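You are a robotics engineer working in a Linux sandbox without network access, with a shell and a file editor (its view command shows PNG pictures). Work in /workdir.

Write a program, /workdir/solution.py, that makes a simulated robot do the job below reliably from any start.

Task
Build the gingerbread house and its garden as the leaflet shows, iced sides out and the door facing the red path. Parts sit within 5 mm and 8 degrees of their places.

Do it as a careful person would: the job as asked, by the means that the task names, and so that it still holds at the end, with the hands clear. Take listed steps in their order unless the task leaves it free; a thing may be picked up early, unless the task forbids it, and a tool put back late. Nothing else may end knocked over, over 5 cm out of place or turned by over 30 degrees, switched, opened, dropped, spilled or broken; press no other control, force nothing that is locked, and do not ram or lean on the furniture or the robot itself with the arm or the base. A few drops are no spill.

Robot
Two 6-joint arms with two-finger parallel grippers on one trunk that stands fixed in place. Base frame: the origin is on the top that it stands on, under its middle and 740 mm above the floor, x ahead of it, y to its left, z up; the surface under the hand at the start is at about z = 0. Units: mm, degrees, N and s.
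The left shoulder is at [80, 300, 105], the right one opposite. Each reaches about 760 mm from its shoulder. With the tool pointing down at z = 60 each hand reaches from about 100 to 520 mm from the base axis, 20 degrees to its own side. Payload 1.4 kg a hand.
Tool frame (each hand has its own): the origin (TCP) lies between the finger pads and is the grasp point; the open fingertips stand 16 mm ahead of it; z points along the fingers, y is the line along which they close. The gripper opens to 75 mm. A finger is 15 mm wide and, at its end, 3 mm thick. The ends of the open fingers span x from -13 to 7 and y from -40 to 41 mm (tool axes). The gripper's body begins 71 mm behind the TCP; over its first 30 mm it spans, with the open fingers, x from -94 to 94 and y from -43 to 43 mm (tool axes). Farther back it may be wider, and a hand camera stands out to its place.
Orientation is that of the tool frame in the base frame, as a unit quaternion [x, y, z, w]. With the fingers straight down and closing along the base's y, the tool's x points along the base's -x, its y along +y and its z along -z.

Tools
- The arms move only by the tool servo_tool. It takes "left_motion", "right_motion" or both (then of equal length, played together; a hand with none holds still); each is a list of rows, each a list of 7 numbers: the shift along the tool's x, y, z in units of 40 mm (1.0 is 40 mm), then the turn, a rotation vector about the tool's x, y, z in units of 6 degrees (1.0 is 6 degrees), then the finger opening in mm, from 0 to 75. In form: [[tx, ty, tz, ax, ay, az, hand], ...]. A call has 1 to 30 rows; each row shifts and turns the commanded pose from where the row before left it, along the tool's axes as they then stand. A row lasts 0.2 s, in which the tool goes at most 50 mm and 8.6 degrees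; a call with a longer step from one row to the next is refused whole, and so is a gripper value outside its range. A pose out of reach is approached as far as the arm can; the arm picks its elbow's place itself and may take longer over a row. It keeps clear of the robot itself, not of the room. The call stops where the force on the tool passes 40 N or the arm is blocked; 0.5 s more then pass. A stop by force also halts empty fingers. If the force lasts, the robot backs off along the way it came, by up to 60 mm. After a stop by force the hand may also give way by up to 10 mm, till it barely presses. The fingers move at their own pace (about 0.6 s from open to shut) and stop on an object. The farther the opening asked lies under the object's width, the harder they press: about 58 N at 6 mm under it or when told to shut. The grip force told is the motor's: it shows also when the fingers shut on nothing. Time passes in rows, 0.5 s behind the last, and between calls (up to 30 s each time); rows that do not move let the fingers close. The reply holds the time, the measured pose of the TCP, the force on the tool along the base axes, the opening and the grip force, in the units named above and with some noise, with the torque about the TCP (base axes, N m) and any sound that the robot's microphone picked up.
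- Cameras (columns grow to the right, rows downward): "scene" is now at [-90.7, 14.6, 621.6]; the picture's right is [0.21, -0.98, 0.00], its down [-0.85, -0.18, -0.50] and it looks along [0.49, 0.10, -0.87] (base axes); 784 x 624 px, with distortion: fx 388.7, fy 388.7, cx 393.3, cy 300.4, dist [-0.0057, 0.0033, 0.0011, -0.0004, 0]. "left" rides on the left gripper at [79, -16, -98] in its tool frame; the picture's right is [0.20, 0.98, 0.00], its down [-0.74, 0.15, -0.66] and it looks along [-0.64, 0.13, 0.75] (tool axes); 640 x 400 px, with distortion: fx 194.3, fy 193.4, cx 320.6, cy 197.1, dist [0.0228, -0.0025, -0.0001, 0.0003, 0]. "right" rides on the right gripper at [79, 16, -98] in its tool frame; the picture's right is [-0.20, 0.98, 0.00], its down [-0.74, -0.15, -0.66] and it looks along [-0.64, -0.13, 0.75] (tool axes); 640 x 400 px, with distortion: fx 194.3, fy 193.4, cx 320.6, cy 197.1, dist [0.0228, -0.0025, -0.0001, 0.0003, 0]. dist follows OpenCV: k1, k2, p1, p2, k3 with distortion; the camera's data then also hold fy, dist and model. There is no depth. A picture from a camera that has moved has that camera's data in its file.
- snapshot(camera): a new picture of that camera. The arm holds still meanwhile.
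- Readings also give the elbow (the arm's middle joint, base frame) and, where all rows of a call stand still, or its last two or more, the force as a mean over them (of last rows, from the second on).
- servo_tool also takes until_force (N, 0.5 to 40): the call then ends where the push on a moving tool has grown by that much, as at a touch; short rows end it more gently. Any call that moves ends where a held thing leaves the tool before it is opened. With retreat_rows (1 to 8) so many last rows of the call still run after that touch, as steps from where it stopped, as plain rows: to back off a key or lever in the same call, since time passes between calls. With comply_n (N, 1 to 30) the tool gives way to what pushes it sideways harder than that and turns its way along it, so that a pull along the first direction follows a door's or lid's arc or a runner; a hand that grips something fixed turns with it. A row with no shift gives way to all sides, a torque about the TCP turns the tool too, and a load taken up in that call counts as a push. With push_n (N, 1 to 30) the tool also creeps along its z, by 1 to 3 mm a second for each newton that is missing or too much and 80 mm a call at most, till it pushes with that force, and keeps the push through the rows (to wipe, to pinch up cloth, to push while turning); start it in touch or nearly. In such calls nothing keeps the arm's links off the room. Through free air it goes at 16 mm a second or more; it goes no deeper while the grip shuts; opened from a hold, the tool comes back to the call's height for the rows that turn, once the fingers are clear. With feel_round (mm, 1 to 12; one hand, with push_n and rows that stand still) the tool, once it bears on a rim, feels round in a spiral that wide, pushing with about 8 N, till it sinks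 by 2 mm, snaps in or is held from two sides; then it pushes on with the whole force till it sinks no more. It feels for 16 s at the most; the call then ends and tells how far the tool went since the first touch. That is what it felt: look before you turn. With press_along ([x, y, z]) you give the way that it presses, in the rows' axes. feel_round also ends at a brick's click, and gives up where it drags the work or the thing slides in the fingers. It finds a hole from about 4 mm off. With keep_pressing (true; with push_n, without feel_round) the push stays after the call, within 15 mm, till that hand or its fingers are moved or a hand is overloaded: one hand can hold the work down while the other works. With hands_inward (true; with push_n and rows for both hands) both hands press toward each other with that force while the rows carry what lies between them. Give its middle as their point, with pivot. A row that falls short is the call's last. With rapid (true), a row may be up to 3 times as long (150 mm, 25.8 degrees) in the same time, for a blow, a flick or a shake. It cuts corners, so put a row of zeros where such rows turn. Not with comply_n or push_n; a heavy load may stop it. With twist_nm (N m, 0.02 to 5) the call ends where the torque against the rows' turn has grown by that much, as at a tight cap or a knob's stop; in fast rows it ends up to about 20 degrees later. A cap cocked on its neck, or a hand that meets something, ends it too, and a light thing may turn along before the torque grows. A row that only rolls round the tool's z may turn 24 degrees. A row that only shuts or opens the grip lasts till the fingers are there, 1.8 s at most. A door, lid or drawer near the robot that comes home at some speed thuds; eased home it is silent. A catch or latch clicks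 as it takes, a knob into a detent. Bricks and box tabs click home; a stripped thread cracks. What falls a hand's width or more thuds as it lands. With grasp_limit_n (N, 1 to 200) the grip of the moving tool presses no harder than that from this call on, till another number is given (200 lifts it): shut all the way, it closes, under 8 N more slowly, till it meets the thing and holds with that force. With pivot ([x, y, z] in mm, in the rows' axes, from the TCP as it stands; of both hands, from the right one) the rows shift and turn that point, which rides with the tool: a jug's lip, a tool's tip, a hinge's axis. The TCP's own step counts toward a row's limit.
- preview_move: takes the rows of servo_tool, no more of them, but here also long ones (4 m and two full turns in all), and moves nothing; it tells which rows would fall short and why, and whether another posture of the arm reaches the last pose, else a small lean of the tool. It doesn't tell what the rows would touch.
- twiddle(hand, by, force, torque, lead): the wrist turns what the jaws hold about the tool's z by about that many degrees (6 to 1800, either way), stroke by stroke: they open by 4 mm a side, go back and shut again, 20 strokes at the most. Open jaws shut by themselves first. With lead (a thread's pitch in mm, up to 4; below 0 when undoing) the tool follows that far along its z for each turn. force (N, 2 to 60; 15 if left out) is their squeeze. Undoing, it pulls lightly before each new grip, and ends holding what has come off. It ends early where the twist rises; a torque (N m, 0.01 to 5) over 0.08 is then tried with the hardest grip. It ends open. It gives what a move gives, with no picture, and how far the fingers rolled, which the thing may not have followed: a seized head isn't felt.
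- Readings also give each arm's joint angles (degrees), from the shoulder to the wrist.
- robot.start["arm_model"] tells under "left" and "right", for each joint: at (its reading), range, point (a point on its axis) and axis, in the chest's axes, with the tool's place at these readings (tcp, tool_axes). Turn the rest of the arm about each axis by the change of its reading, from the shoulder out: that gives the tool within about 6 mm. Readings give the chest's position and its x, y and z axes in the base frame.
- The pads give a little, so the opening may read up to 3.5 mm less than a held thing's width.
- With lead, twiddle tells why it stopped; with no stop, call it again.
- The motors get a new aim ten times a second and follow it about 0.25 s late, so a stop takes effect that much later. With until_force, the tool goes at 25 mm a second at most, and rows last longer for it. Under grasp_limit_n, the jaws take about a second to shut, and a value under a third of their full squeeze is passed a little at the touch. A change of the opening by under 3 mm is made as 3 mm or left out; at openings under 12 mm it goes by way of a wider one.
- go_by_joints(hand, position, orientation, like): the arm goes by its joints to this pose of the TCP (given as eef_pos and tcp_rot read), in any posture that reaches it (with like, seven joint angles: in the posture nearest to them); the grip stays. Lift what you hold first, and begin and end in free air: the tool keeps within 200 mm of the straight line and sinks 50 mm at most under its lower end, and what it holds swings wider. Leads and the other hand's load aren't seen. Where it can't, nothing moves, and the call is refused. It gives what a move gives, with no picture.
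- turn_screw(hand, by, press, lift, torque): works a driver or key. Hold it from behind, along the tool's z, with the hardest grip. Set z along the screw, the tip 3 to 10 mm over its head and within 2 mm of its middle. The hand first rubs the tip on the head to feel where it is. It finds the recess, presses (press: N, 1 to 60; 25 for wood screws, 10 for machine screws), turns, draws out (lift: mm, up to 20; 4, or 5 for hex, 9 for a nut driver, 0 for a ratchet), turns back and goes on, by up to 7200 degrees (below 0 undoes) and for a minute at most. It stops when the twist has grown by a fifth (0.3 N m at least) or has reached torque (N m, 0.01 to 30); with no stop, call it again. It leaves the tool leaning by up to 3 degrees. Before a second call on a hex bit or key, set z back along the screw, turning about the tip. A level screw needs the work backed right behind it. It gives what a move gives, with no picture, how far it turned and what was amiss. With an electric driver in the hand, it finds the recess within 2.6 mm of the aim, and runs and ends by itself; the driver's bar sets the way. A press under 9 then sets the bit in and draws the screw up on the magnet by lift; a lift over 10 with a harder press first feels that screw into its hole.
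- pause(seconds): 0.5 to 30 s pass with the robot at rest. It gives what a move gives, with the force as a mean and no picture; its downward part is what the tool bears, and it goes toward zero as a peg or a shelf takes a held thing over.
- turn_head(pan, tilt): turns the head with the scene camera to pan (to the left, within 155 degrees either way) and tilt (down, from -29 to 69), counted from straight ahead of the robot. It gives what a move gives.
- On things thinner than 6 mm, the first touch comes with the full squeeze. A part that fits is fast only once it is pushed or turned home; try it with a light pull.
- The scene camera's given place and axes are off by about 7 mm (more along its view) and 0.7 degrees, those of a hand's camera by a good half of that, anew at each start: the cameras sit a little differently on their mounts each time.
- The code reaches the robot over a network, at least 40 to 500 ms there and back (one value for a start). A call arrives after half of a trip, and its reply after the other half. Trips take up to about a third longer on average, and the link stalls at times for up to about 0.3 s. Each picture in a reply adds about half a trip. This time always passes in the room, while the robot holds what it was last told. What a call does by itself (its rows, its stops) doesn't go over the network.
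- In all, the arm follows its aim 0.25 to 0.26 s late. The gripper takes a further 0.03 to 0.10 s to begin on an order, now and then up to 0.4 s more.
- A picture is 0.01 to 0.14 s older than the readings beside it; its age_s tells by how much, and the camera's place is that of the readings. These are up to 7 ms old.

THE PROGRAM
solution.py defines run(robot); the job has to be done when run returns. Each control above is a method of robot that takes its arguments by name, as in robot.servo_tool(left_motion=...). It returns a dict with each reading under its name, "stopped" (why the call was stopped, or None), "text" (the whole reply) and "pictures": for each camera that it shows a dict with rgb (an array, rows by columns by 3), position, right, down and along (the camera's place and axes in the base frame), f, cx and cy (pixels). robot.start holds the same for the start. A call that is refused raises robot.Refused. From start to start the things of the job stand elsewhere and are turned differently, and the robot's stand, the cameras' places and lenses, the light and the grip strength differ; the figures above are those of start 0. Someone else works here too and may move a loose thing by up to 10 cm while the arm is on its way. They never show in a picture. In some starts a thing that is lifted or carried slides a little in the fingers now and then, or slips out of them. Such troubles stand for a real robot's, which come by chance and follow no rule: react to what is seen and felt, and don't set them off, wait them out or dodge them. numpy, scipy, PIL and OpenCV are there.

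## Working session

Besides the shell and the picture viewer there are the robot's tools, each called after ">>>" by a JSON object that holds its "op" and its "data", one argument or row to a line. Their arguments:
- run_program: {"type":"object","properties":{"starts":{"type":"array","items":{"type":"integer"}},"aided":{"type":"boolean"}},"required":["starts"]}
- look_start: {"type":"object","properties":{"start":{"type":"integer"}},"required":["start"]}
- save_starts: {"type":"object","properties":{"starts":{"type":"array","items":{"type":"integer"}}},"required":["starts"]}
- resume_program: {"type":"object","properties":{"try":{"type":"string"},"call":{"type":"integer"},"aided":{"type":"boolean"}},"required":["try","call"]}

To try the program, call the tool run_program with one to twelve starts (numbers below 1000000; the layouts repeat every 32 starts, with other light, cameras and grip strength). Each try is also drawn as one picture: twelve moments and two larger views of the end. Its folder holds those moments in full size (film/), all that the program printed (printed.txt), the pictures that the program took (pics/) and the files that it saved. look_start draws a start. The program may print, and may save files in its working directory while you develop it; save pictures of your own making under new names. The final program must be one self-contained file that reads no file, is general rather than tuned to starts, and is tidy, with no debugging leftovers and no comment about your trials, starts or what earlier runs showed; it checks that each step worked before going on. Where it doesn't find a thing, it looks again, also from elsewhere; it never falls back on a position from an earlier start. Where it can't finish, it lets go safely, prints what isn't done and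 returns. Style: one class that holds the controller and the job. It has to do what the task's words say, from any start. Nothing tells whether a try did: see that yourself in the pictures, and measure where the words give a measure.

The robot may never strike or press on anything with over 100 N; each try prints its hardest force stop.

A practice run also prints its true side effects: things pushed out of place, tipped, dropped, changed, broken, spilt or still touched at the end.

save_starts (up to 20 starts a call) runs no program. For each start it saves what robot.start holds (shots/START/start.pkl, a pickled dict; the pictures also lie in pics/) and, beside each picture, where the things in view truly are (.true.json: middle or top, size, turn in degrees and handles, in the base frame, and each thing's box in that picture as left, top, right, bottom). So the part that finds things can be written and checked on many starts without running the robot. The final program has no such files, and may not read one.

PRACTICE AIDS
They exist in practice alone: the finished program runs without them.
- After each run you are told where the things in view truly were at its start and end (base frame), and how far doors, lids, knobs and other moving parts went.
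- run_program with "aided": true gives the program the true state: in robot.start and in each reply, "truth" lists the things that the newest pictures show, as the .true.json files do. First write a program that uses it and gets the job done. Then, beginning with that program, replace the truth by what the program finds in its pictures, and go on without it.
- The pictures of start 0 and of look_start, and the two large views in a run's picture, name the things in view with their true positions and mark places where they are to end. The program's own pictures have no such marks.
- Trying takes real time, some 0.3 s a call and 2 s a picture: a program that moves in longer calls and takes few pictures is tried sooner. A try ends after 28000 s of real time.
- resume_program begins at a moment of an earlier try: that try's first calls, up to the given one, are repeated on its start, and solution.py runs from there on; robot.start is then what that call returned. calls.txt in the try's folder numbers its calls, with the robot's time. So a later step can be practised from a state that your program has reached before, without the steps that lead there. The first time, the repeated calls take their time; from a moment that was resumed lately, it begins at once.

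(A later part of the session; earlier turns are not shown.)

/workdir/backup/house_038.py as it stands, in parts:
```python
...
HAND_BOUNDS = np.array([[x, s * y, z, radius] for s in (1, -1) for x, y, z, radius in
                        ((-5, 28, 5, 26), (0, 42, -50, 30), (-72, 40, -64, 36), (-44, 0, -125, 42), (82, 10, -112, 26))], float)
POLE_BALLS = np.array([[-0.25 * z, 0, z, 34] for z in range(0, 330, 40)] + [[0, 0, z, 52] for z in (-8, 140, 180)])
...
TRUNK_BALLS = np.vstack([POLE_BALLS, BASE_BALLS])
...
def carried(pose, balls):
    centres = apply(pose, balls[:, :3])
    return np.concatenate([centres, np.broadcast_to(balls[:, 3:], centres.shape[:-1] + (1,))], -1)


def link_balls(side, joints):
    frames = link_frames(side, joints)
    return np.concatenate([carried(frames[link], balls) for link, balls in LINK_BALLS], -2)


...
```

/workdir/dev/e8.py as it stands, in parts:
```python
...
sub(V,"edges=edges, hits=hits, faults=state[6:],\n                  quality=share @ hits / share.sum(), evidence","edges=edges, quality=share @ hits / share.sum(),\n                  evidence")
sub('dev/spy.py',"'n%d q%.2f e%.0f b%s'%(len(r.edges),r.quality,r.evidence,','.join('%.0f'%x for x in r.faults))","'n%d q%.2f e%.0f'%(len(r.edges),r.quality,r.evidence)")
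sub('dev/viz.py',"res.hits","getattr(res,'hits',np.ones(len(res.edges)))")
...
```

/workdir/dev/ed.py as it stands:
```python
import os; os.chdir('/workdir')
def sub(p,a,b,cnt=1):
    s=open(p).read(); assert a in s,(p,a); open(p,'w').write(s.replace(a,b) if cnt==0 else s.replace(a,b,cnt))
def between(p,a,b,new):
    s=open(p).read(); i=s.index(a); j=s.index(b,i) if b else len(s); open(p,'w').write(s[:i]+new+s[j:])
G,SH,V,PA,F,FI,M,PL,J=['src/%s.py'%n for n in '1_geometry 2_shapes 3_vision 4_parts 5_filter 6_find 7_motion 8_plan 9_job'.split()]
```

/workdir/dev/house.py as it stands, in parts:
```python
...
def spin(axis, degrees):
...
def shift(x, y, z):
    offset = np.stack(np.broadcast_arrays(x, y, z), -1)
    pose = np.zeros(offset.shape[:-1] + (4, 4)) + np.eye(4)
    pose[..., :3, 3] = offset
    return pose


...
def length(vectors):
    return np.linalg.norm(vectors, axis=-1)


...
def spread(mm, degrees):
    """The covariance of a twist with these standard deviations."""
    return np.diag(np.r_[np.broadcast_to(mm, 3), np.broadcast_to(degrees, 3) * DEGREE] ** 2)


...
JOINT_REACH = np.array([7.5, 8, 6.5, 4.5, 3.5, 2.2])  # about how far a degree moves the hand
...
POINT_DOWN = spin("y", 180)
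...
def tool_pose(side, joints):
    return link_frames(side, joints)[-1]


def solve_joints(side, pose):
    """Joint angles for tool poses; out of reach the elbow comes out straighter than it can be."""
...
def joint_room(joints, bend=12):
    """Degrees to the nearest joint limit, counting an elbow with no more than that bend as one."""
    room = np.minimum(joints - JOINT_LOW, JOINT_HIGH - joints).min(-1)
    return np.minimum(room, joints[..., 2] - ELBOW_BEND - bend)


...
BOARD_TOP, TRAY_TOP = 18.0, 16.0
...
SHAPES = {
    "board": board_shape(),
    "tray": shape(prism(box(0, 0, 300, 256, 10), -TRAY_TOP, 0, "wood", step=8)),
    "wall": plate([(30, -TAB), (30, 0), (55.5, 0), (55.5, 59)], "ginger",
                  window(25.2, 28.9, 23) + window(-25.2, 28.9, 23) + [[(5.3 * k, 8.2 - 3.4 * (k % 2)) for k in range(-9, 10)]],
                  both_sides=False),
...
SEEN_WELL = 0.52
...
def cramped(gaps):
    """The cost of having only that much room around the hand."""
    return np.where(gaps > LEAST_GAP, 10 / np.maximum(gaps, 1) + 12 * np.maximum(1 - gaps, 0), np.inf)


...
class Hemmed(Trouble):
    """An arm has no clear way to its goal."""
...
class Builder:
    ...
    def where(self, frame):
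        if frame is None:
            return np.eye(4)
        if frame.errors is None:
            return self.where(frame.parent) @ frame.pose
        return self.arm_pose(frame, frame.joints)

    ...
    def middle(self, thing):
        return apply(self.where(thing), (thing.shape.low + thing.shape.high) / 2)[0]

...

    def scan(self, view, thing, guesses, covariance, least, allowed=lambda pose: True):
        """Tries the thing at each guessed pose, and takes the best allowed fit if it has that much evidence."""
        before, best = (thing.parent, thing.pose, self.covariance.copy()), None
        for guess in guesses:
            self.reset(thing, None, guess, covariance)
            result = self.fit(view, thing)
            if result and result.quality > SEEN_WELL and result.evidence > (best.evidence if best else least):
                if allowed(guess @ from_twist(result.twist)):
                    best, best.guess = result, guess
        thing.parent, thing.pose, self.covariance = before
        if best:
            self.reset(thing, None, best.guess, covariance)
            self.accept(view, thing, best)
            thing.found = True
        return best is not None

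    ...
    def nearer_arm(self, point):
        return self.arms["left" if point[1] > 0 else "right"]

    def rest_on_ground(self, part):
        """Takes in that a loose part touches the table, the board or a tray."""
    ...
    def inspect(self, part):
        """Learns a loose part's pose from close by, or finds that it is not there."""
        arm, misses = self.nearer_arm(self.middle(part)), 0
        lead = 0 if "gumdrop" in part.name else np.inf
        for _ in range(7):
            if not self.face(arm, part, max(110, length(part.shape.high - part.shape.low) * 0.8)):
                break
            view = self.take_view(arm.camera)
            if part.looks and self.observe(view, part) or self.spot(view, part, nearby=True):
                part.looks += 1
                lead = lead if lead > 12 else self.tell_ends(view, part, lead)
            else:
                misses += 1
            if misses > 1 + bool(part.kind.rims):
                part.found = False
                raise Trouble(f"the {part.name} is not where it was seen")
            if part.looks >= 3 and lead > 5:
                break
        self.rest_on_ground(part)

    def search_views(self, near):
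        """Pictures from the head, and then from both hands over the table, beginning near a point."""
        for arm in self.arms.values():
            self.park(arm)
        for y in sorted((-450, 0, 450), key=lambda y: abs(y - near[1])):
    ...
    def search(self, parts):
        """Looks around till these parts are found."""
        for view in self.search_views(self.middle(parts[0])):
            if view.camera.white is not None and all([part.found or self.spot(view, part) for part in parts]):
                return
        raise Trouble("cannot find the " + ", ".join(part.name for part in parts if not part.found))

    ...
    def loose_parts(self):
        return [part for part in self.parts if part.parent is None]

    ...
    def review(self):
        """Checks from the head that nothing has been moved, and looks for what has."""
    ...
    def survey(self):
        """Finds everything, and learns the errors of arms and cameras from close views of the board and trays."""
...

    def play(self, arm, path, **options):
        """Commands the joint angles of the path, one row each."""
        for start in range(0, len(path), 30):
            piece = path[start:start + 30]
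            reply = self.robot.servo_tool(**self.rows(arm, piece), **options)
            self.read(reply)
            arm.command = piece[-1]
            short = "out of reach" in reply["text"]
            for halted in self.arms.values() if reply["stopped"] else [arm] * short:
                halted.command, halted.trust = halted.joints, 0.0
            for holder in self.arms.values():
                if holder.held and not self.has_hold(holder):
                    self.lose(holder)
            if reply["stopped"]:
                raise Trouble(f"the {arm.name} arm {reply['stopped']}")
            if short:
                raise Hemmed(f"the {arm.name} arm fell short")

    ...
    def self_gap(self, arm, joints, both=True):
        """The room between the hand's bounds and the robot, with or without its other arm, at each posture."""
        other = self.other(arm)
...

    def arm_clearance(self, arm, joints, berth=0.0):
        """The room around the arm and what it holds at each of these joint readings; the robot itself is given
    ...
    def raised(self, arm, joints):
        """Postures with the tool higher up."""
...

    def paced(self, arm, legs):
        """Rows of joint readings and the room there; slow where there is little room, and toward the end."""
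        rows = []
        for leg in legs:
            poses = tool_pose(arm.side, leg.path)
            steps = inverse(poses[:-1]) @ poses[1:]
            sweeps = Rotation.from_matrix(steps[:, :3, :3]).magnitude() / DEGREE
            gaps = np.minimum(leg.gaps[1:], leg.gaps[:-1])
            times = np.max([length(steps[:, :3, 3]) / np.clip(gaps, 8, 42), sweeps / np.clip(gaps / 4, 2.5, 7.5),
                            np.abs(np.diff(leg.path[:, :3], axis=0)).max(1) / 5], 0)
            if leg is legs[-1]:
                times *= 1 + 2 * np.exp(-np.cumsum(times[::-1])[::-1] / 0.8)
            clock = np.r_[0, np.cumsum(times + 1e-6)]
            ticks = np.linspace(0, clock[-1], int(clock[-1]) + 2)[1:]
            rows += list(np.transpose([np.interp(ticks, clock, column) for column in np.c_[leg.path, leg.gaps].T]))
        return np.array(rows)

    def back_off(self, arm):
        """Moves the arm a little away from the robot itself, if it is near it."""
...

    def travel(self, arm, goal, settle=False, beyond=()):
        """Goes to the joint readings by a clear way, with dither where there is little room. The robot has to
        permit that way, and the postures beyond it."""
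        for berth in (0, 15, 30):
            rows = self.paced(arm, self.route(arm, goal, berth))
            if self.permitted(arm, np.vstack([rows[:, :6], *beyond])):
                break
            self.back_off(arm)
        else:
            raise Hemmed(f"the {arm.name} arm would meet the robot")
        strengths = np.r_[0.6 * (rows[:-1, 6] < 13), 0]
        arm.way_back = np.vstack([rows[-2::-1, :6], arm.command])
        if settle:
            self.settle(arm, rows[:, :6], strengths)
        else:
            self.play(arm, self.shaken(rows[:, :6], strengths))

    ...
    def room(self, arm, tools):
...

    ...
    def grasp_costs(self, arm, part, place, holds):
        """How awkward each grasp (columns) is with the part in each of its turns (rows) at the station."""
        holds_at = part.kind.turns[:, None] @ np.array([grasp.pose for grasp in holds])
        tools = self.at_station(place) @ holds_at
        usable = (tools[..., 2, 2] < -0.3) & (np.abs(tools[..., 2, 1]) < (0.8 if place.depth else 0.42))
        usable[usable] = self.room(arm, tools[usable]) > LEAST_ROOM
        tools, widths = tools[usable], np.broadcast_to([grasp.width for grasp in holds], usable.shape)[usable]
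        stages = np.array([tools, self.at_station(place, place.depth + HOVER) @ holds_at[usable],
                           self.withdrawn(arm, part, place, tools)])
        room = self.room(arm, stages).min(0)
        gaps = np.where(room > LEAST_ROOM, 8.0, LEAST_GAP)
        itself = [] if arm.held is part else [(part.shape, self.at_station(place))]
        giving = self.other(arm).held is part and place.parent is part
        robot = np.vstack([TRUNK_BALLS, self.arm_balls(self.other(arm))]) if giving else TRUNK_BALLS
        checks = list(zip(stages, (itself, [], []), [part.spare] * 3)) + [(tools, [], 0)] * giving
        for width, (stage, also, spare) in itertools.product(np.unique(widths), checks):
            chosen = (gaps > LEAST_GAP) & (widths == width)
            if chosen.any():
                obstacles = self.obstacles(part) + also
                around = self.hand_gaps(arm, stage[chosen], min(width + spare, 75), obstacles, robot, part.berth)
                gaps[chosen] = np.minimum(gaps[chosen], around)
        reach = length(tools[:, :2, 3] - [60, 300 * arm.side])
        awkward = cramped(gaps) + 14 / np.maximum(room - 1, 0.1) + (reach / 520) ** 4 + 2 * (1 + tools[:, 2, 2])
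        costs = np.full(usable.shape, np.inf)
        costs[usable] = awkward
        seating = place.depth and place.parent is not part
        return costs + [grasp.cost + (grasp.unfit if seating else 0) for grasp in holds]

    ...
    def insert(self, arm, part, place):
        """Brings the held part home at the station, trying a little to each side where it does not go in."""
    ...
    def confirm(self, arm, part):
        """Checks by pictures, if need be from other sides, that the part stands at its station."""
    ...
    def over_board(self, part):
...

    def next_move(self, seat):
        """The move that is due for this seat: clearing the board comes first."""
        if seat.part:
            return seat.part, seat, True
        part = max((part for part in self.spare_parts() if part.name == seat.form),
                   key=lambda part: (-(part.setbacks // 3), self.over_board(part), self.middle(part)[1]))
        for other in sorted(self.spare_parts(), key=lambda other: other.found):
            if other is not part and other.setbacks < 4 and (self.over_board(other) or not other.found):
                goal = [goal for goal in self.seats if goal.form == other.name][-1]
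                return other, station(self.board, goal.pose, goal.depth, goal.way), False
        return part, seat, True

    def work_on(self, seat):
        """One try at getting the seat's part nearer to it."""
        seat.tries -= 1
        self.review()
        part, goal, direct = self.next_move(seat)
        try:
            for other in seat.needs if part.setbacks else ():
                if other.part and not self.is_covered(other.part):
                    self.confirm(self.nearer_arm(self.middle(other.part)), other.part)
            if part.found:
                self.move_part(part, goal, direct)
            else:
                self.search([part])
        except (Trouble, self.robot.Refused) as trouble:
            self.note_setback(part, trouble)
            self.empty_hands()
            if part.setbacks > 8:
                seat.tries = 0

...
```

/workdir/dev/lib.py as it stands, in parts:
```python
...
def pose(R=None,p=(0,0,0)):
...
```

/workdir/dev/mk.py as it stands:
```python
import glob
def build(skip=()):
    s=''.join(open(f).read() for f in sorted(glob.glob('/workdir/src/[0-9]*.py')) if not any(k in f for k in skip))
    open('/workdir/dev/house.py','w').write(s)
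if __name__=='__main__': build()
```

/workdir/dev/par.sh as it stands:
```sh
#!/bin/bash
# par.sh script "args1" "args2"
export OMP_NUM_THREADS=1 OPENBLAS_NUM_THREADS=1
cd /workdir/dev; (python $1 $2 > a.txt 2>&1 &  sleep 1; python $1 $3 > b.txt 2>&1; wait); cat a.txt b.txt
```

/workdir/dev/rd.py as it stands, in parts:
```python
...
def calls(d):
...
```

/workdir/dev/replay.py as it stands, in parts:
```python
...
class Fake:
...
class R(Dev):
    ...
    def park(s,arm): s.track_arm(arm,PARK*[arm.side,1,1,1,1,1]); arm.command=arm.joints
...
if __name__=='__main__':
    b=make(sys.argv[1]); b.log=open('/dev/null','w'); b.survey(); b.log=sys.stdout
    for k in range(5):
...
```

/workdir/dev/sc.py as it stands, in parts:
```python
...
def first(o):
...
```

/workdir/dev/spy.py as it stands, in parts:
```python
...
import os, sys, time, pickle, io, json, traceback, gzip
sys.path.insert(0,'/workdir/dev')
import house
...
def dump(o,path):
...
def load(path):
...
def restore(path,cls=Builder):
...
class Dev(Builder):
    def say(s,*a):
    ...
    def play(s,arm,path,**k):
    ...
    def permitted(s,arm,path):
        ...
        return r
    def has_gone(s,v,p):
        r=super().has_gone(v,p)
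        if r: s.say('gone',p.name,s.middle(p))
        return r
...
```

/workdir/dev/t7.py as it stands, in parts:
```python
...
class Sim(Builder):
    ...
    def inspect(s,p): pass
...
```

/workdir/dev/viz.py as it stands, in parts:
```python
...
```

```bash
cd /workdir/dev; cat > /tmp/w.py <<'EOF'
import sys; sys.path.insert(0,'/workdir/dev')
from replay import *
class R2(R):
    def scan(s,v,t,g,c,least,*a,**k):
        old=s.accept
        def acc(view,thing,res): print('  accept',thing.name,'q%.2f e%.0f n%d'%(res.quality,res.evidence,len(res.edges))); old(view,thing,res)
        s.accept=acc; r=Builder.scan(s,v,t,g,c,least,*a,**k); del s.accept
        if t in s.parts: print(s.robot.n,'scan',t.name,len(g),r,s.middle(t) if r else '',s.where(t)[:3,2]*100 if r else '')
        return r
    def patches(s,v,p):
        r=super().patches(v,p); print('  patches',p.name,np.array(r)); return r
b=R2(Fake('/workdir/runs/038_start266')); b.log=open('/dev/null','w'); b.dir='/tmp'; b.survey(); print('surveyed'); b.review()
for p in b.loose_parts(): print(p.name,p.found,b.middle(p))
EOF
python /tmp/w.py 2>&1 | cut -c1-200; grep -n "def blobs" -A16 ../src/3_vision.py; grep -n "SEEN_WELL *=" ../src/*.py
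```

```text
  accept board q0.79 e127 n325
  accept tray q0.83 e142 n336
  accept tray q0.75 e92 n266
  patches roof [[224.9 156.   18. ]
 [271.1 181.6  18. ]]
  accept roof q0.86 e138 n300
11 scan roof 24 True [225.5 156.7  32.2] [  0.3   0.1 100. ]
  patches roof [[270.6 181.   18. ]]
  accept roof q0.53 e3 n58
Traceback (most recent call last):
  File "/tmp/w.py", line 12, in <module>
    b=R2(Fake('/workdir/runs/038_start266')); b.log=open('/dev/null','w'); b.dir='/tmp'; b.survey(); print('surveyed'); b.review()
                                                                                         ~~~~~~~~^^
  File "/workdir/dev/house.py", line 1567, in survey
    part.found or self.spot(view, part)
                  ~~~~~~~~~^^^^^^^^^^^^
  File "/workdir/dev/house.py", line 1383, in spot
    seen = self.scan(view, part, guesses, spread(5, 9), least=3)
  File "/tmp/w.py", line 8, in scan
    if t in s.parts: print(s.robot.n,'scan',t.name,len(g),r,s.middle(t) if r else '',s.where(t)[:3,2]*100 if r else '')
       ^^^^^^^^^^^^
ValueError: The truth value of an array with more than one element is ambiguous. Use a.any() or a.all()
226:def blobs(view, tint):
227-    """Middles and areas, in pixels, of the patches of that tint."""
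228-    _, _, stats, middles = cv2.connectedComponentsWithStats(tinted(view, tint))
229-    return middles[1:], stats[1:, cv2.CC_STAT_AREA]
230-
231-
232-def behind_balls(eye, points, balls):
233-    rays = points - eye
234-    centres = balls[:, :3] - eye
235-    nearest = np.clip(unit(rays) @ centres.T, 0, length(rays)[:, None] - 1)
236-    gaps = dot(centres, centres) - 2 * nearest * (unit(rays) @ centres.T) + nearest ** 2
237-    return (gaps < (balls[:, 3] + 0.6) ** 2).any(1)
238-
239-
../src/5_filter.py:15:SEEN_WELL = 0.52
```

```bash
cd /workdir/dev
python - <<'EOF'
import pickle,glob,re,collections
C=collections.Counter()
for f in glob.glob('/workdir/logs/*/calls.pkl'):
    try:
        with open(f,'rb') as h:
            while 1:
                n,name,k,r=pickle.load(h)
                if name=='preview_move':
                    t=re.sub(r'[-\d.]+(, [-\d.]+)*','N',r['text'])[:150]; C[t]+=1
    except Exception: pass
for t,c in C.most_common(20): print(c,repr(t))
EOF
head -22 ../src/1_geometry.py; grep -n "berth\|permitted\|back_off" ../src/*.py | cut -c1-150; grep -n "permitted\|back_off\|def route\|def travel\|\.route(" *.py | grep -v house.py
```

```text
4376 'every row is in reach'
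6 'right hand would fall short: row N (row N: the arm would meet the other arm; short by N mm and N degrees; no clear posture reaches the last pose from '
3 "left hand would fall short: row N (row N: the arm would meet the robot's body; short by N mm and N degrees; another posture of the arm reaches the las"
3 "right hand would fall short: row N (row N: the arm would meet the robot's body; short by N mm and N degrees; no clear posture reaches the last pose fr"
3 "left hand would fall short: row N (row N: the arm would meet the robot's body; short by N mm and N degrees; no clear posture reaches the last pose fro"
"""Builds the gingerbread house and its garden.

Every thing has a shape, and one Kalman filter holds the poses of all things together with the errors of the
arms and cameras. Pictures feed it by fitting the shapes' edges. Units: mm and degrees; twists are in radians.
"""
import contextlib
import functools
import itertools
from types import SimpleNamespace as Record

import cv2
import numpy as np
from scipy.sparse.csgraph import dijkstra
from scipy.spatial.distance import cdist
from scipy.spatial.transform import Rotation

UP = np.array([0.0, 0.0, 1.0])
DEGREE = np.pi / 180


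# ---------------------------------------------------------------- poses (4 x 4 matrices, or stacks of them)

../src/5_filter.py:93:        vars(part).update(kind=KINDS[form], grasps=KINDS[form].grasps, station=None, looks=0, setbacks=0, berth=0.0,
../src/7_motion.py:16:    def permitted(self, arm, path):
../src/7_motion.py:94:    def arm_clearance(self, arm, joints, berth=0.0):
../src/7_motion.py:96:        a wider berth if asked."""
../src/7_motion.py:97:        own = self.self_gap(arm, joints) + 14 - berth
../src/7_motion.py:108:    def leg(self, arm, start, goal, ends, berth):
../src/7_motion.py:113:        gaps, tips = self.arm_clearance(arm, path, berth), tool_pose(arm.side, path)[:, :3, 3]
../src/7_motion.py:127:    def route(self, arm, goal, berth):
../src/7_motion.py:130:        ends = list(zip(tool_pose(arm.side, nodes)[:, :3, 3], self.arm_clearance(arm, nodes, berth)))
../src/7_motion.py:135:                nodes = np.vstack([nodes, extra[self.arm_clearance(arm, extra, berth) > min(ends[0][1], ends[1][1], 14) - 1]])
../src/7_motion.py:152:                    legs[pair] = self.leg(arm, *nodes[list(pair)], ends, berth)
../src/7_motion.py:174:    def back_off(self, arm):
../src/7_motion.py:182:                if self.permitted(arm, path):
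../src/7_motion.py:188:        for berth in (0, 15, 30):
../src/7_motion.py:189:            rows = self.paced(arm, self.route(arm, goal, berth))
../src/7_motion.py:190:            if self.permitted(arm, np.vstack([rows[:, :6], *beyond])):
../src/7_motion.py:192:            self.back_off(arm)
../src/8_plan.py:41:    def hand_gaps(self, arm, tools, opening, obstacles, robot=TRUNK_BALLS, berth=0.0):
../src/8_plan.py:46:        own = (self.self_gap(arm, joints, False) + 2 - berth) / 3
../src/8_plan.py:68:                around = self.hand_gaps(arm, stage[chosen], min(width + spare, 75), obstacles, robot, part.berth)
../src/8_plan.py:122:                around = self.hand_gaps(arm, np.concatenate(stages[:, chosen, step]), RAKE_OPENING, obstacles, berth=part.berth)
../src/9_job.py:409:        part.berth += 10 * isinstance(trouble, Hemmed)
../src/9_job.py:503:                part.setbacks, part.berth = min(part.setbacks, 2), 0.0
spy.py:81:    def permitted(s,arm,path):
spy.py:82:        r=super().permitted(arm,path)
t7.py:14:    def permitted(s,arm,path): return s.self_gap(arm,path,not s.other(arm).held).min()>-3
t7.py:17:    def route(s,arm,goal,berth):
t7.py:18:        s.dbg=(arm.command.round(),goal.round(),s.arm_clearance(arm,np.array([arm.command,goal])),arm.held and arm.held.name); r=super().route(arm,goal,berth); s.dbg=''; return r
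```

```bash
cd /workdir/dev; cat > /tmp/e.py <<'EOF'
import sys; sys.path.insert(0,'/workdir/dev')
from ed import *
sub(G,"import itertools\n","import itertools\nimport re\n")
between(M,"    def permitted(self","    def play(self",'''    def first_barred(self, arm, legs, beyond):
        """The number of the first leg on which the robot would meet itself, if there is one. The postures beyond
        the legs count as one more."""
        sizes = np.array([len(leg.path) for leg in legs])
        counts = 1 + np.minimum(sizes, (28 - len(legs)) * sizes // sizes.sum())
        pieces = [np.linspace(leg.path[0], leg.path[-1], count + 1)[1:] for leg, count in zip(legs, counts)]
        text = self.robot.preview_move(**self.rows(arm, np.vstack([*pieces, *beyond])))["text"]
        row = re.search(r"row (\\d+): the arm would meet", text)
        return row and np.searchsorted(np.cumsum(counts), int(row[1]))

''')
sub(M,'''    def arm_clearance(self, arm, joints, berth=0.0):
        """The room around the arm and what it holds at each of these joint readings; the robot itself is given
        a wider berth if asked."""
        own = self.self_gap(arm, joints) + 14 - berth
''','''    def arm_clearance(self, arm, joints):
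        """The room around the arm and what it holds at each of these joint readings."""
        own = self.self_gap(arm, joints) + 14
''')
sub(M,"def leg(self, arm, start, goal, ends, berth):","def leg(self, arm, start, goal, ends):")
sub(M,"self.arm_clearance(arm, path, berth)","self.arm_clearance(arm, path)")
between(M,"    def route(self","    def paced(self",'''    def chains(self, arm, goal):
        """Clear ways through joint space, as chains of legs over raised and random postures, the cheapest first.
        Raising the cost of one of its legs rules a chain out."""
        nodes = np.array([arm.command, goal])
        ends = list(zip(tool_pose(arm.side, nodes)[:, :3, 3], self.arm_clearance(arm, nodes)))
        extra, legs = np.vstack([self.raised(arm, joints) for joints in nodes]), {}
        for _ in range(5):
            extra = extra[joint_room(extra) > 2]
            if len(extra):
                nodes = np.vstack([nodes, extra[self.arm_clearance(arm, extra) > min(ends[0][1], ends[1][1], 14) - 1]])
            guesses = cdist(nodes * JOINT_REACH, nodes * JOINT_REACH) + 30
            heights = tool_pose(arm.side, nodes)[:, 2, 3]
            doubts = 0.05 + np.exp(-(heights + heights[:, None]) / 160)
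            for trial in range(70):
                costs = guesses * (1 + trial * doubts)
                for pair, leg in legs.items():
                    costs[pair] = leg.cost
                before, chain = dijkstra(costs, indices=0, return_predecessors=True)[1], [1]
                while chain[0] > 0:
                    chain.insert(0, before[chain[0]])
                if chain[0] < 0:
                    break
                untried = [pair for pair in zip(chain, chain[1:]) if pair not in legs]
                if not untried:
                    yield [legs[pair] for pair in zip(chain, chain[1:])]
                for pair in untried:
                    legs[pair] = self.leg(arm, *nodes[list(pair)], ends)
            extra = nodes[self.random.integers(len(nodes), size=30)]
            extra = extra + self.random.normal((0, -6, 2, 0, 0, 0), 10, (30, 6)) * self.random.uniform(0.2, 1.3, (30, 1))

    def route(self, arm, goal, beyond):
        """The best clear way that the robot permits, together with the postures beyond it."""
        for legs in itertools.islice(self.chains(arm, goal), 40):
            barred = self.first_barred(arm, legs, beyond)
            if barred is None:
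                return legs
            if barred == len(legs):
                break
            legs[barred].cost = np.inf
        raise Hemmed(f"no clear way for the {arm.name} arm")

''')
between(M,"    def back_off(self","        strengths = np.r_[0.6",'''    def travel(self, arm, goal, settle=False, beyond=()):
        """Goes to the joint readings by a clear way, with dither where there is little room."""
        rows = self.paced(arm, self.route(arm, goal, beyond))
''')
sub(FI,'seen = self.scan(view, part, guesses, spread(5, 9), least=3)','seen = self.scan(view, part, guesses, spread(5, 9), least=12 if part.name == "roof" else 3)')
sub(J,'''                    self.confirm(self.nearer_arm(self.middle(other.part)), other.part)
''','''                    self.confirm(self.nearer_arm(self.middle(other.part)), other.part)
            for other in self.neighbours(part) if part.setbacks and part.found else ():
                self.inspect(other)
''')
sub(J,'''    def next_move(self, seat):
        """The move that is due for this seat: clearing the board comes first."""
''','''    def neighbours(self, part):
        """Loose parts near this one that have been seen only from afar."""
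        return [other for other in self.loose_parts() if other is not part and other.found and not other.looks
                and length(self.middle(other) - self.middle(part)) < 150]

    def next_move(self, seat):
        """The move that is due for this seat: clearing the board comes first."""
''')
sub(J,"if other is not part and other.setbacks < 4 and (self.over_board(other) or not other.found):","if other is not part and other.setbacks < 4 + part.setbacks and (self.over_board(other) or not other.found):")
between('dev/spy.py',"    def permitted(s","    def has_gone",'''    def first_barred(s,arm,legs,beyond):
        r=super().first_barred(arm,legs,beyond)
        if r is not None: s.say('HEMMED',arm.name,r,len(legs),'%.0f'%min(s.self_gap(arm,l.path).min() for l in legs))
        return r
''')
EOF
python /tmp/e.py; cd /workdir/dev; python mk.py; sed -n 10,22p t7.py; cat > /tmp/w.py <<'EOF'
import sys; sys.path.insert(0,'/workdir/dev')
from replay import *
class R2(R):
    def scan(s,v,t,g,c,least,*a,**k):
        old=s.accept; got=[]
        def acc(view,thing,res): got.append('q%.2f e%.0f n%d'%(res.quality,res.evidence,len(res.edges))); old(view,thing,res)
        s.accept=acc; r=Builder.scan(s,v,t,g,c,min(least,3) if t.name=='roof' else least,*a,**k); del s.accept
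        if r and hasattr(t,'kind'): print(sys.argv[1],s.robot.n,t.name,got[0],s.middle(t).round())
        return r
    def face(s,*a,**k): raise Abort
b=R2(Fake('/workdir/runs/038_start'+sys.argv[1])); b.log=open('/dev/null','w'); b.dir='/tmp'
try: b.survey()
except Abort: pass
EOF
for s in 26 27 28 29 30 31 257 266 268 277; do OMP_NUM_THREADS=1 python /tmp/w.py $s > /tmp/w$s.txt 2>&1 & done; wait; cat /tmp/w{26,27,28,29,30,31,257,266,268,277}.txt; nproc
```

```text
        P=tool_pose(arm.side,np.vstack([arm.command,path])); S=inverse(P[:-1])@P[1:]
        assert length(S[:,:3,3]).max()<50 and Rotation.from_matrix(S[:,:3,:3]).magnitude().max()<8.6*DEGREE,(length(S[:,:3,3]).max(),Rotation.from_matrix(S[:,:3,:3]).magnitude().max()/DEGREE)
        arm.command=arm.joints=path[-1]; s.robot.rows+=len(path); s.robot.calls+=1
        arm.width=arm.opening if arm.opening>4 else arm.gw; arm.squeeze=15
    def permitted(s,arm,path): return s.self_gap(arm,path,not s.other(arm).held).min()>-3
    def dismiss(s,a): a.witness=False
    def face(s,*a,**k): return False
    def route(s,arm,goal,berth):
        s.dbg=(arm.command.round(),goal.round(),s.arm_clearance(arm,np.array([arm.command,goal])),arm.held and arm.held.name); r=super().route(arm,goal,berth); s.dbg=''; return r
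    def look(s,*a): return True
    def inspect(s,p): pass
    def review(s): pass
    def watch(s,*a): return [True]
26 11 roof q0.89 e13 n28 [416. 660.  12.]
26 11 red lollipop q0.93 e23 n44 [ 298. -310.    9.]
26 11 orange lollipop q0.77 e6 n17 [ 494. -252.    7.]
26 11 yellow gumdrop q0.94 e13 n24 [240. 175.  34.]
27 11 roof q0.86 e136 n296 [226. 172.  32.]
27 11 red lollipop q0.88 e17 n37 [ 439. -330.    8.]
27 11 orange lollipop q0.84 e12 n31 [ 657. -285.   16.]
27 11 yellow gumdrop q0.92 e7 n18 [462.  13.  14.]
28 11 roof q0.87 e120 n258 [209.   9.  20.]
28 11 roof q0.84 e111 n250 [275. 210.  30.]
28 11 red lollipop q0.96 e9 n16 [ 111. -537.    9.]
28 11 orange lollipop q0.91 e23 n47 [ 190. -242.    7.]
28 11 yellow gumdrop q0.90 e8 n20 [ 297. -306.   15.]
29 11 roof q0.86 e108 n236 [235. 228.  33.]
29 11 red lollipop q0.87 e14 n31 [ 526. -236.   12.]
29 11 orange lollipop q0.81 e12 n32 [ 344. -283.    7.]
29 11 yellow gumdrop q0.96 e10 n18 [361.  60.  34.]
30 11 roof q0.82 e99 n237 [173.  71.  18.]
30 11 red lollipop q0.84 e14 n33 [ 323. -338.   11.]
30 11 orange lollipop q0.72 e8 n26 [ 428. -317.    9.]
30 11 yellow gumdrop q0.92 e7 n15 [442. 167.  17.]
31 11 roof q0.85 e108 n239 [194. 243.  29.]
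31 11 roof q0.87 e92 n201 [149. -48.  20.]
31 11 yellow gumdrop q0.89 e8 n18 [ 168. -224.   10.]
257 11 roof q0.78 e32 n86 [235. 326.  15.]
257 11 red lollipop q0.87 e13 n30 [ 428. -276.   12.]
257 11 orange lollipop q0.83 e13 n32 [ 342. -273.    9.]
257 11 yellow gumdrop q0.90 e7 n15 [ 537. -237.   16.]
257 15 roof q0.81 e86 n213 [228. 307.  31.]
266 11 roof q0.86 e138 n300 [225. 157.  32.]
266 11 roof q0.53 e3 n58 [268. 182.  21.]
266 11 red lollipop q0.83 e15 n36 [ 568. -154.    9.]
266 11 orange lollipop q0.90 e19 n42 [ 302. -355.    5.]
266 11 yellow gumdrop q0.91 e9 n19 [ 488. -206.   32.]
268 11 roof q0.85 e101 n228 [254. 137.  31.]
268 11 red lollipop q0.84 e11 n27 [ 545. -106.    9.]
268 11 orange lollipop q0.86 e18 n39 [ 268. -329.    9.]
268 11 yellow gumdrop q0.93 e8 n18 [ 303. -282.   13.]
277 11 roof q0.87 e117 n251 [202. 109.  20.]
277 11 red lollipop q0.87 e15 n34 [ 492. -328.   13.]
277 11 orange lollipop q0.84 e14 n33 [323.   8.  10.]
277 11 yellow gumdrop q0.94 e10 n20 [242. 215.  31.]
277 13 roof q0.53 e21 n198 [266. 148.  29.]
2
```

```bash
cd /workdir/dev; cat > /tmp/e.py <<'EOF'
import sys; sys.path.insert(0,'/workdir/dev')
from ed import *
sub(FI,'def scan(self, view, thing, guesses, covariance, least, allowed=lambda pose: True):','def scan(self, view, thing, guesses, covariance, least, allowed=lambda pose: True, quality=SEEN_WELL):')
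sub(FI,'if result and result.quality > SEEN_WELL and result.evidence > (best.evidence if best else least):','if result and result.quality > quality and result.evidence > (best.evidence if best else least):')
sub(FI,'''            seen = self.scan(view, part, guesses, spread(5, 9), least=12 if part.name == "roof" else 3)
''','''            wary = part.name == "roof" and not nearby  # From afar, the red path can look like its knob.
            seen = self.scan(view, part, guesses, spread(5, 9), least=3, quality=SEEN_WELL + 0.1 * wary)
''')
sub(FI,'''                break
        self.rest_on_ground(part)
''','''                break
        self.rest_on_ground(part)
        for twin in self.loose_parts():  # Two of a form cannot lie in one place.
            if twin is not part and twin.name == part.name and length(self.middle(twin) - self.middle(part)) < 35:
                twin.found = False
''')
sub('dev/t7.py',"    def permitted(s,arm,path): return s.self_gap(arm,path,not s.other(arm).held).min()>-3","    def first_barred(s,arm,legs,beyond): return next((k for k,p in enumerate([l.path for l in legs]+[np.array(beyond)]*bool(len(beyond))) if s.self_gap(arm,p,not s.other(arm).held).min()<-3),None)")
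EOF
python /tmp/e.py; cd /workdir/dev; python mk.py; cd ..; cat > solution.py <<'EOF'
import sys; sys.path.insert(0,'/workdir/dev')
from spy import *
class B(Builder):
    def first_barred(s,a,l,b):
        r=super().first_barred(a,l,b); print('B',r,len(l),end='; '); return r
def run(robot):
    r=robot.pause(seconds=0.5); robot.start={**robot.start,**r}
    b=B(robot); a=b.arms['left']; a.opening=a.width=r['left_gripper_width']; b.arms['right'].opening=r['right_gripper_width']
    b.surroundings=[(SHAPES['tray'],shift(345,-135,100)),(SHAPES['board'],shift(330,160,150))]
    J0=a.joints.copy(); b.park(a); print('parked',a.joints)
    H=np.array([-62.,22,62,88,0,30]); b.travel(a,H,settle=True); print('hover',tool_pose(1,a.joints)[:3,3])
    rng=np.random.default_rng(1); out=[]
    while len(out)<220:
        p=rng.uniform((60,-260,25),(260,-60,90)); T=shift(*p)@spin('z',rng.uniform(0,360))@spin('y',rng.uniform(0,50))@spin('z',rng.uniform(0,360))@POINT_DOWN
        J=solve_joints(1,T)
        if joint_room(J)<3 or not -25<b.self_gap(a,J[None])[0]<40: continue
        path=np.linspace(a.command,J,9)[4:]; path=np.vstack([np.linspace(a.command,path[0],6)[1:-1],np.linspace(path[0],J,26)])
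        t=robot.preview_move(**b.rows(a,path))['text']; m=re.search(r'row (\d+): ([^;]*)',t)
        out.append((path,int(m[1]) if m else 0,m[2] if m else ''))
    pickle.dump((out,b.arms['right'].joints,J0),open('/workdir/dev/guard.pkl','wb')); print(sum(o[1]>0 for o in out))
EOF
```

```text
(no output)
```

>>> {"op": "resume_program", "data": {
  "try": "038_start29",
  "call": 363,
  "aided": true
}}

```text
start 29: the program ran to its end; ended at 710 s after 227 calls; force stops 0; side effects: none; picture: runs/041_start29/film.png
truly, at the start (base frame, mm): snow board middle [330.0, 160.0, 9.0], turned -93.0 degrees; front gable middle [388.0, 565.0, 68.0], turned 7.0 degrees; side wall middle [403.0, 439.0, 40.0], turned 7.0 degrees; roof panel middle [242.0, 224.0, 31.0], turned -68.0 degrees; lower tree half middle [457.0, -39.0, 39.0], turned 0.0 degrees; upper tree half middle [457.0, -167.0, 45.0], turned 0.0 degrees; garden fence middle [381.0, -39.0, 27.0], turned 0.0 degrees; back gable middle [396.0, 503.0, 68.0], turned 7.0 degrees; side wall middle [410.0, 376.0, 40.0], turned 7.0 degrees; roof panel middle [183.0, 542.0, 29.0], turned 58.0 degrees; lower tree half middle [457.0, -103.0, 39.0], turned 0.0 degrees; upper tree half middle [457.0, -231.0, 45.0], turned 0.0 degrees; garden fence middle [381.0, -103.0, 27.0], turned 0.0 degrees; gingerbread man middle [381.0, -167.0, 37.0], turned 0.0 degrees; candy stick middle [235.0, -135.0, 26.0], turned -90.0 degrees; red lollipop middle [539.0, -237.0, 8.0], turned 114.0 degrees
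truly, at the end (base frame, mm): snow board middle [330.0, 160.0, 9.0], turned -93.0 degrees; front gable middle [298.0, 162.0, 70.0], turned -93.0 degrees; side wall middle [361.0, 210.0, 42.0], turned 178.0 degrees; roof panel middle [133.0, 6.0, 13.0], turned -179.0 degrees; back gable middle [417.0, 155.0, 70.0], turned 88.0 degrees; side wall middle [356.0, 107.0, 42.0], turned -3.0 degrees; roof panel middle [183.0, 542.0, 29.0], turned 58.0 degrees; upper tree half middle [457.0, -231.0, 45.0], turned 0.0 degrees; gingerbread man middle [381.0, -167.0, 37.0], turned 0.0 degrees; candy stick middle [235.0, -135.0, 26.0], turned -90.0 degrees; red lollipop middle [539.0, -237.0, 8.0], turned 114.0 degrees; orange lollipop middle [150.0, -116.0, 8.0], turned -80.0 degrees; yellow gumdrop middle [182.0, 198.0, 15.0], turned 148.0 degrees; purple gumdrop middle [305.0, -103.0, 31.0], turned 0.0 degrees; green gumdrop middle [305.0, -167.0, 31.0], turned 0.0 degrees; folded green t-shirt middle [91.0, -519.0, 52.0], turned -90.0 degrees
B None 2; parked [54.9 -2.6 79.9 75.7  0.   0.6]
B None 1; hover [242.3  -2.2 189. ]
17
```

```bash
cd /workdir/dev; cp ../backup/house_038.py ../solution.py; cat > /tmp/w.py <<'EOF'
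import sys; sys.path.insert(0,'/workdir/dev')
from spy import *
import glob
out,JR,J0=pickle.load(open('guard.pkl','rb'))
b=restore(glob.glob('/workdir/logs/*_16598')[0]+'/s0085.gz'); a=b.arms['left']; b.arms['right'].joints=JR
def show(J):
    T=tool_pose(1,J); B=np.vstack([carried(T,HAND_BOUNDS),link_balls(1,J)[4:]])
    D=cdist(B[:,:3],TRUNK_BALLS[:,:3])-B[:,3:]-TRUNK_BALLS[:,3]; i,j=np.unravel_index(D.argmin(),D.shape)
    Dp=D[:,:len(POLE_BALLS)]; ip,jp=np.unravel_index(Dp.argmin(),Dp.shape)
    print('J',J.round(),'tcp',T[:3,3].round(),'gap %.0f'%D.min(),i,B[i,:3].round(),TRUNK_BALLS[j,:3],'pole %.0f'%Dp.min(),ip,POLE_BALLS[jp,2],'other %.0f'%b.self_gap(a,J[None])[0])
show(J0)
for path,row,why in out:
    if row: print(row,why[14:],end=' '); show((path[row-1]+path[row-2])/2)
print(np.percentile([b.self_gap(a,p).min() for p,r,w in out if not r],[0,5,25,50]))
EOF
python /tmp/w.py
```

```text
J [-94.  45.  68.  75. -24.  71.] tcp [ 134. -118.   47.] gap 31 16 [ 32. -53. 289.] [  0.   0. 180.] pole 31 16 180.0 other 31
29 meet the robot's body J [-91.  32.  82.  39. -29. -79.] tcp [  91. -210.   64.] gap -8 6 [  60. -229.  118.] [  60. -300.   90.] pole 50 17 180.0 other -8
29 meet the robot's body J [-91.  40.  65.  63. -27. -63.] tcp [  93. -170.   64.] gap 18 6 [  53. -199.  106.] [  60. -300.   90.] pole 34 4 140.0 other 18
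26 meet the robot's body J [ -87.   31.   88.   31.  -20. -101.] tcp [ 106. -224.   53.] gap -6 6 [  97. -237.  117.] [  60. -300.   90.] pole 48 18 180.0 other -6
28 meet the robot's body J [-85.  24. 104.  21.   7. 108.] tcp [ 122. -193.   42.] gap 18 0 [ 110. -217.   52.] [  60. -300.   35.] pole 28 20 180.0 other 18
29 meet the robot's body J [-74.  41.  72.  46.  38.  21.] tcp [ 106. -184.   47.] gap 19 0 [ 127. -199.   34.] [  88. -210.   -6.] pole 97 12 180.0 other 19
30 meet the robot's body J [-94.  46.  63.  57. -27.  37.] tcp [ 125. -181.   54.] gap -22 2 [  81. -245.  124.] [  60. -300.   90.] pole 37 15 280.0 other -22
27 meet the robot's body J [-83.  47.  53.  62.  -6. -26.] tcp [ 123. -199.   58.] gap -0 7 [ 119. -259.  143.] [  60. -300.   90.] pole 42 4 140.0 other -3
21 meet the other arm J [-89.  48.  49.  71. -20.   7.] tcp [ 128. -169.   76.] gap -5 7 [  61. -226.  133.] [  60. -300.   90.] pole 35 9 180.0 other -5
28 meet the robot's body J [-89.  44.  61.  69.   1.  91.] tcp [ 111. -183.   51.] gap 2 2 [  41. -216.  120.] [  60. -300.   90.] pole 56 12 180.0 other 2
27 meet the other arm J [-86.  55.  41.  85. -29. -17.] tcp [ 162. -135.   62.] gap 14 7 [ 122. -219.  109.] [  60. -300.   90.] pole 19 12 180.0 other 14
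24 meet the robot's body J [-93.  40.  70.  51. -13.  43.] tcp [ 100. -187.   50.] gap -19 2 [  63. -242.  130.] [  60. -300.   90.] pole 45 15 280.0 other -19
27 meet the robot's body J [-86.  30.  91.  29.   8. 101.] tcp [ 118. -219.   46.] gap -3 0 [ 109. -245.   56.] [  60. -300.   35.] pole 45 18 180.0 other -3
28 meet the robot's body J [-78.  45.  59.  62.  36.  26.] tcp [  79. -179.   69.] gap 17 2 [ 133. -237.  136.] [  60. -300.   90.] pole 75 12 180.0 other 17
28 meet the robot's body J [-69.  38.  89.  26.  37. -95.] tcp [ 115. -213.   53.] gap 10 0 [ 105. -192.   36.] [  88. -210.   -6.] pole 101 4 180.0 other 10
27 meet the other arm J [-86.  51.  47.  76. -15.  41.] tcp [ 159. -163.   71.] gap 16 2 [ 131. -238.  138.] [  60. -300.   90.] pole 34 12 180.0 other 16
29 meet the robot's body J [-84.  17. 111.  16.  26.  87.] tcp [  80. -167.   56.] gap 13 7 [ 32. -90. 108.] [  0.   0. 140.] pole 13 7 140.0 other 13
29 meet the robot's body J [-95.  54.  52.  72. -34. 101.] tcp [ 143. -210.   65.] gap -13 1 [ 105. -247.  104.] [  60. -300.   90.] pole 6 12 180.0 other -13
[-57.  -17.9  -3.9  10.8]
```

```bash
cd /workdir/dev; cat > /tmp/e.py <<'EOF'
import sys; sys.path.insert(0,'/workdir/dev')
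from ed import *
sub(PL,'''        awkward = cramped(gaps) + 14 / np.maximum(room - 1, 0.1) + (reach / 520) ** 4 + 2 * (1 + tools[:, 2, 2])
        costs = np.full(usable.shape, np.inf)
        costs[usable] = awkward
''','''        across = np.maximum(-arm.side * solve_joints(arm.side, tools)[:, 0] - 78, 0)
        awkward = 14 / np.maximum(room - 1, 0.1) + (reach / 520) ** 4 + (across / 6) ** 2 + 2 * (1 + tools[:, 2, 2])
        costs = np.full(usable.shape, np.inf)
        costs[usable] = cramped(gaps) + awkward
''')
EOF
python /tmp/e.py; cd /workdir/dev; python mk.py; cd ..; cat > solution.py <<'EOF'
import sys; sys.path.insert(0,'/workdir/dev')
from spy import *
class B(Builder):
    def first_barred(s,a,l,b):
        r=super().first_barred(a,l,b); print(r,len(l),end='; '); return r
def run(robot):
    r=robot.pause(seconds=0.5); robot.start={**robot.start,**r}
    b=B(robot); a=b.arms['left']; a.opening=a.width=r['left_gripper_width']; b.arms['right'].opening=r['right_gripper_width']
    b.surroundings=[(SHAPES['tray'],shift(345,-135,TRAY_TOP)),(SHAPES['board'],shift(330,160,BOARD_TOP)),(SHAPES['roof'],shift(133,6,6))]
    for goal,beyond in ((np.array([-62.,22,62,88,0,30]),()),(np.array([-75.,42,62,70,-20,60]),()),(a.joints+[0,-4,0,0,0,0],[a.joints+[4,0,0,0,0,0]])):
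        try: b.route(a,goal,beyond); print('ok')
        except Trouble as e: print(e)
    b.park(a); print('parked',a.joints)
EOF
```

```text
(no output)
```

>>> {"op": "resume_program", "data": {
  "try": "038_start29",
  "call": 363,
  "aided": true
}}

```text
start 29: the program ran to its end; ended at 676 s after 12 calls; force stops 0; side effects: none; picture: runs/042_start29/film.png
truly, at the start (base frame, mm): snow board middle [330.0, 160.0, 9.0], turned -93.0 degrees; front gable middle [388.0, 565.0, 68.0], turned 7.0 degrees; side wall middle [403.0, 439.0, 40.0], turned 7.0 degrees; roof panel middle [242.0, 224.0, 31.0], turned -68.0 degrees; lower tree half middle [457.0, -39.0, 39.0], turned 0.0 degrees; upper tree half middle [457.0, -167.0, 45.0], turned 0.0 degrees; garden fence middle [381.0, -39.0, 27.0], turned 0.0 degrees; back gable middle [396.0, 503.0, 68.0], turned 7.0 degrees; side wall middle [410.0, 376.0, 40.0], turned 7.0 degrees; roof panel middle [183.0, 542.0, 29.0], turned 58.0 degrees; lower tree half middle [457.0, -103.0, 39.0], turned 0.0 degrees; upper tree half middle [457.0, -231.0, 45.0], turned 0.0 degrees; garden fence middle [381.0, -103.0, 27.0], turned 0.0 degrees; gingerbread man middle [381.0, -167.0, 37.0], turned 0.0 degrees; candy stick middle [235.0, -135.0, 26.0], turned -90.0 degrees; red lollipop middle [539.0, -237.0, 8.0], turned 114.0 degrees
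truly, at the end (base frame, mm): snow board middle [330.0, 160.0, 9.0], turned -93.0 degrees; front gable middle [298.0, 162.0, 70.0], turned -93.0 degrees; side wall middle [361.0, 210.0, 42.0], turned 178.0 degrees; roof panel middle [133.0, 6.0, 13.0], turned -179.0 degrees; lower tree half middle [457.0, -39.0, 39.0], turned 0.0 degrees; upper tree half middle [457.0, -167.0, 45.0], turned 0.0 degrees; garden fence middle [381.0, -39.0, 27.0], turned 0.0 degrees; back gable middle [417.0, 155.0, 70.0], turned 88.0 degrees; side wall middle [356.0, 107.0, 42.0], turned -3.0 degrees; roof panel middle [183.0, 542.0, 29.0], turned 58.0 degrees; lower tree half middle [457.0, -103.0, 39.0], turned 0.0 degrees; upper tree half middle [457.0, -231.0, 45.0], turned 0.0 degrees; garden fence middle [381.0, -103.0, 27.0], turned 0.0 degrees; gingerbread man middle [381.0, -167.0, 37.0], turned 0.0 degrees; candy stick middle [235.0, -135.0, 26.0], turned -90.0 degrees; red lollipop middle [539.0, -237.0, 8.0], turned 114.0 degrees
0 1; None 2; ok
0 1; 0 2; None 2; ok
1 1; no clear way for the left arm
0 1; 0 2; None 2; parked [54.8 -2.8 80.  75.5  0.   0.4]
```

```bash
cd /workdir; cp backup/house_038.py solution.py; cd dev; python replay.py 038_start266 2>&1 | cut -c1-200 | tail -12; Q=1 timeout 500 ./par.sh t7.py "0 3" "4 10" 2>&1 | tail
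```

```text
    def overview(s,y): return s.take_view(s.scene)
                              ~~~~~~~~~~~^^^^^^^^^
  File "/workdir/dev/replay.py", line 19, in take_view
    def take_view(s,camera): return Builder.take_view(s,camera)
                                    ~~~~~~~~~~~~~~~~~^^^^^^^^^^
  File "/workdir/dev/house.py", line 1161, in take_view
    picture = self.robot.snapshot(camera=camera.name)["pictures"][camera.name]
              ~~~~~~~~~~~~~~~~~~~^^^^^^^^^^^^^^^^^^^^
  File "/workdir/dev/replay.py", line 12, in snapshot
    f=s.fs.pop(0); assert camera in f.split('/')[-1],(camera,f); j=json.load(open(f[:-3]+'json')); j['rgb']=np.array(Image.open(f).convert('RGB')); s.n=int(f.split('/')[-1].split('_')[0])
                          ^^^^^^^^^^^^^^^^^^^^^^^^^^
AssertionError: ('scene', '/workdir/runs/038_start266/pics/079_left.png')
0 roof:L25~T wall:l20~back ga orangel:r31~T redloll:l25~T uppertr:r26~right u  [] 56s
3 roof:l25~T yellowg:l19~T wall:l19~back ga orangel:l31~T redloll:r42~T uppertr:r26~right u  [] 69s
4 wall:l19~front g backgab:l24~front g orangel:r39  [] 35s
10 roof:l24~T wall:l18~front g backgab:l25~front g orangel:r32~T redloll:r43~T uppertr:l32~right u uppertr:r29~T  [] 62s
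```

```bash
cd /workdir; ls runs | sed 's/.*start//' | sort -n | uniq | tr '\n' ' '; echo; awk 'length>128{print FNR": "length}' dev/house.py; grep -n "berth" dev/house.py | cut -c1-140; cp dev/house.py solution.py; cp dev/house.py backup/house_043.py; rm -rf src_043; cp -r src src_043; python -c "import solution"
```

```text
16 17 18 19 20 21 22 23 24 25 26 27 28 29 30 31 48 49 50 51 52 53 54 55 56 57 192 194 198 200 201 202 203 204 205 206 224 225 226 227 228 229 231 235 239 257 266 268 277 298 330 
1045:        vars(part).update(kind=KINDS[form], grasps=KINDS[form].grasps, station=None, looks=0, setbacks=0, berth=0.0,
1827:    def hand_gaps(self, arm, tools, opening, obstacles, robot=TRUNK_BALLS, berth=0.0):
1832:        own = (self.self_gap(arm, joints, False) + 2 - berth) / 3
1854:                around = self.hand_gaps(arm, stage[chosen], min(width + spare, 75), obstacles, robot, part.berth)
1909:                around = self.hand_gaps(arm, np.concatenate(stages[:, chosen, step]), RAKE_OPENING, obstacles, berth=part.berth)
2413:        part.berth += 10 * isinstance(trouble, Hemmed)
2514:                part.setbacks, part.berth = min(part.setbacks, 2), 0.0
```

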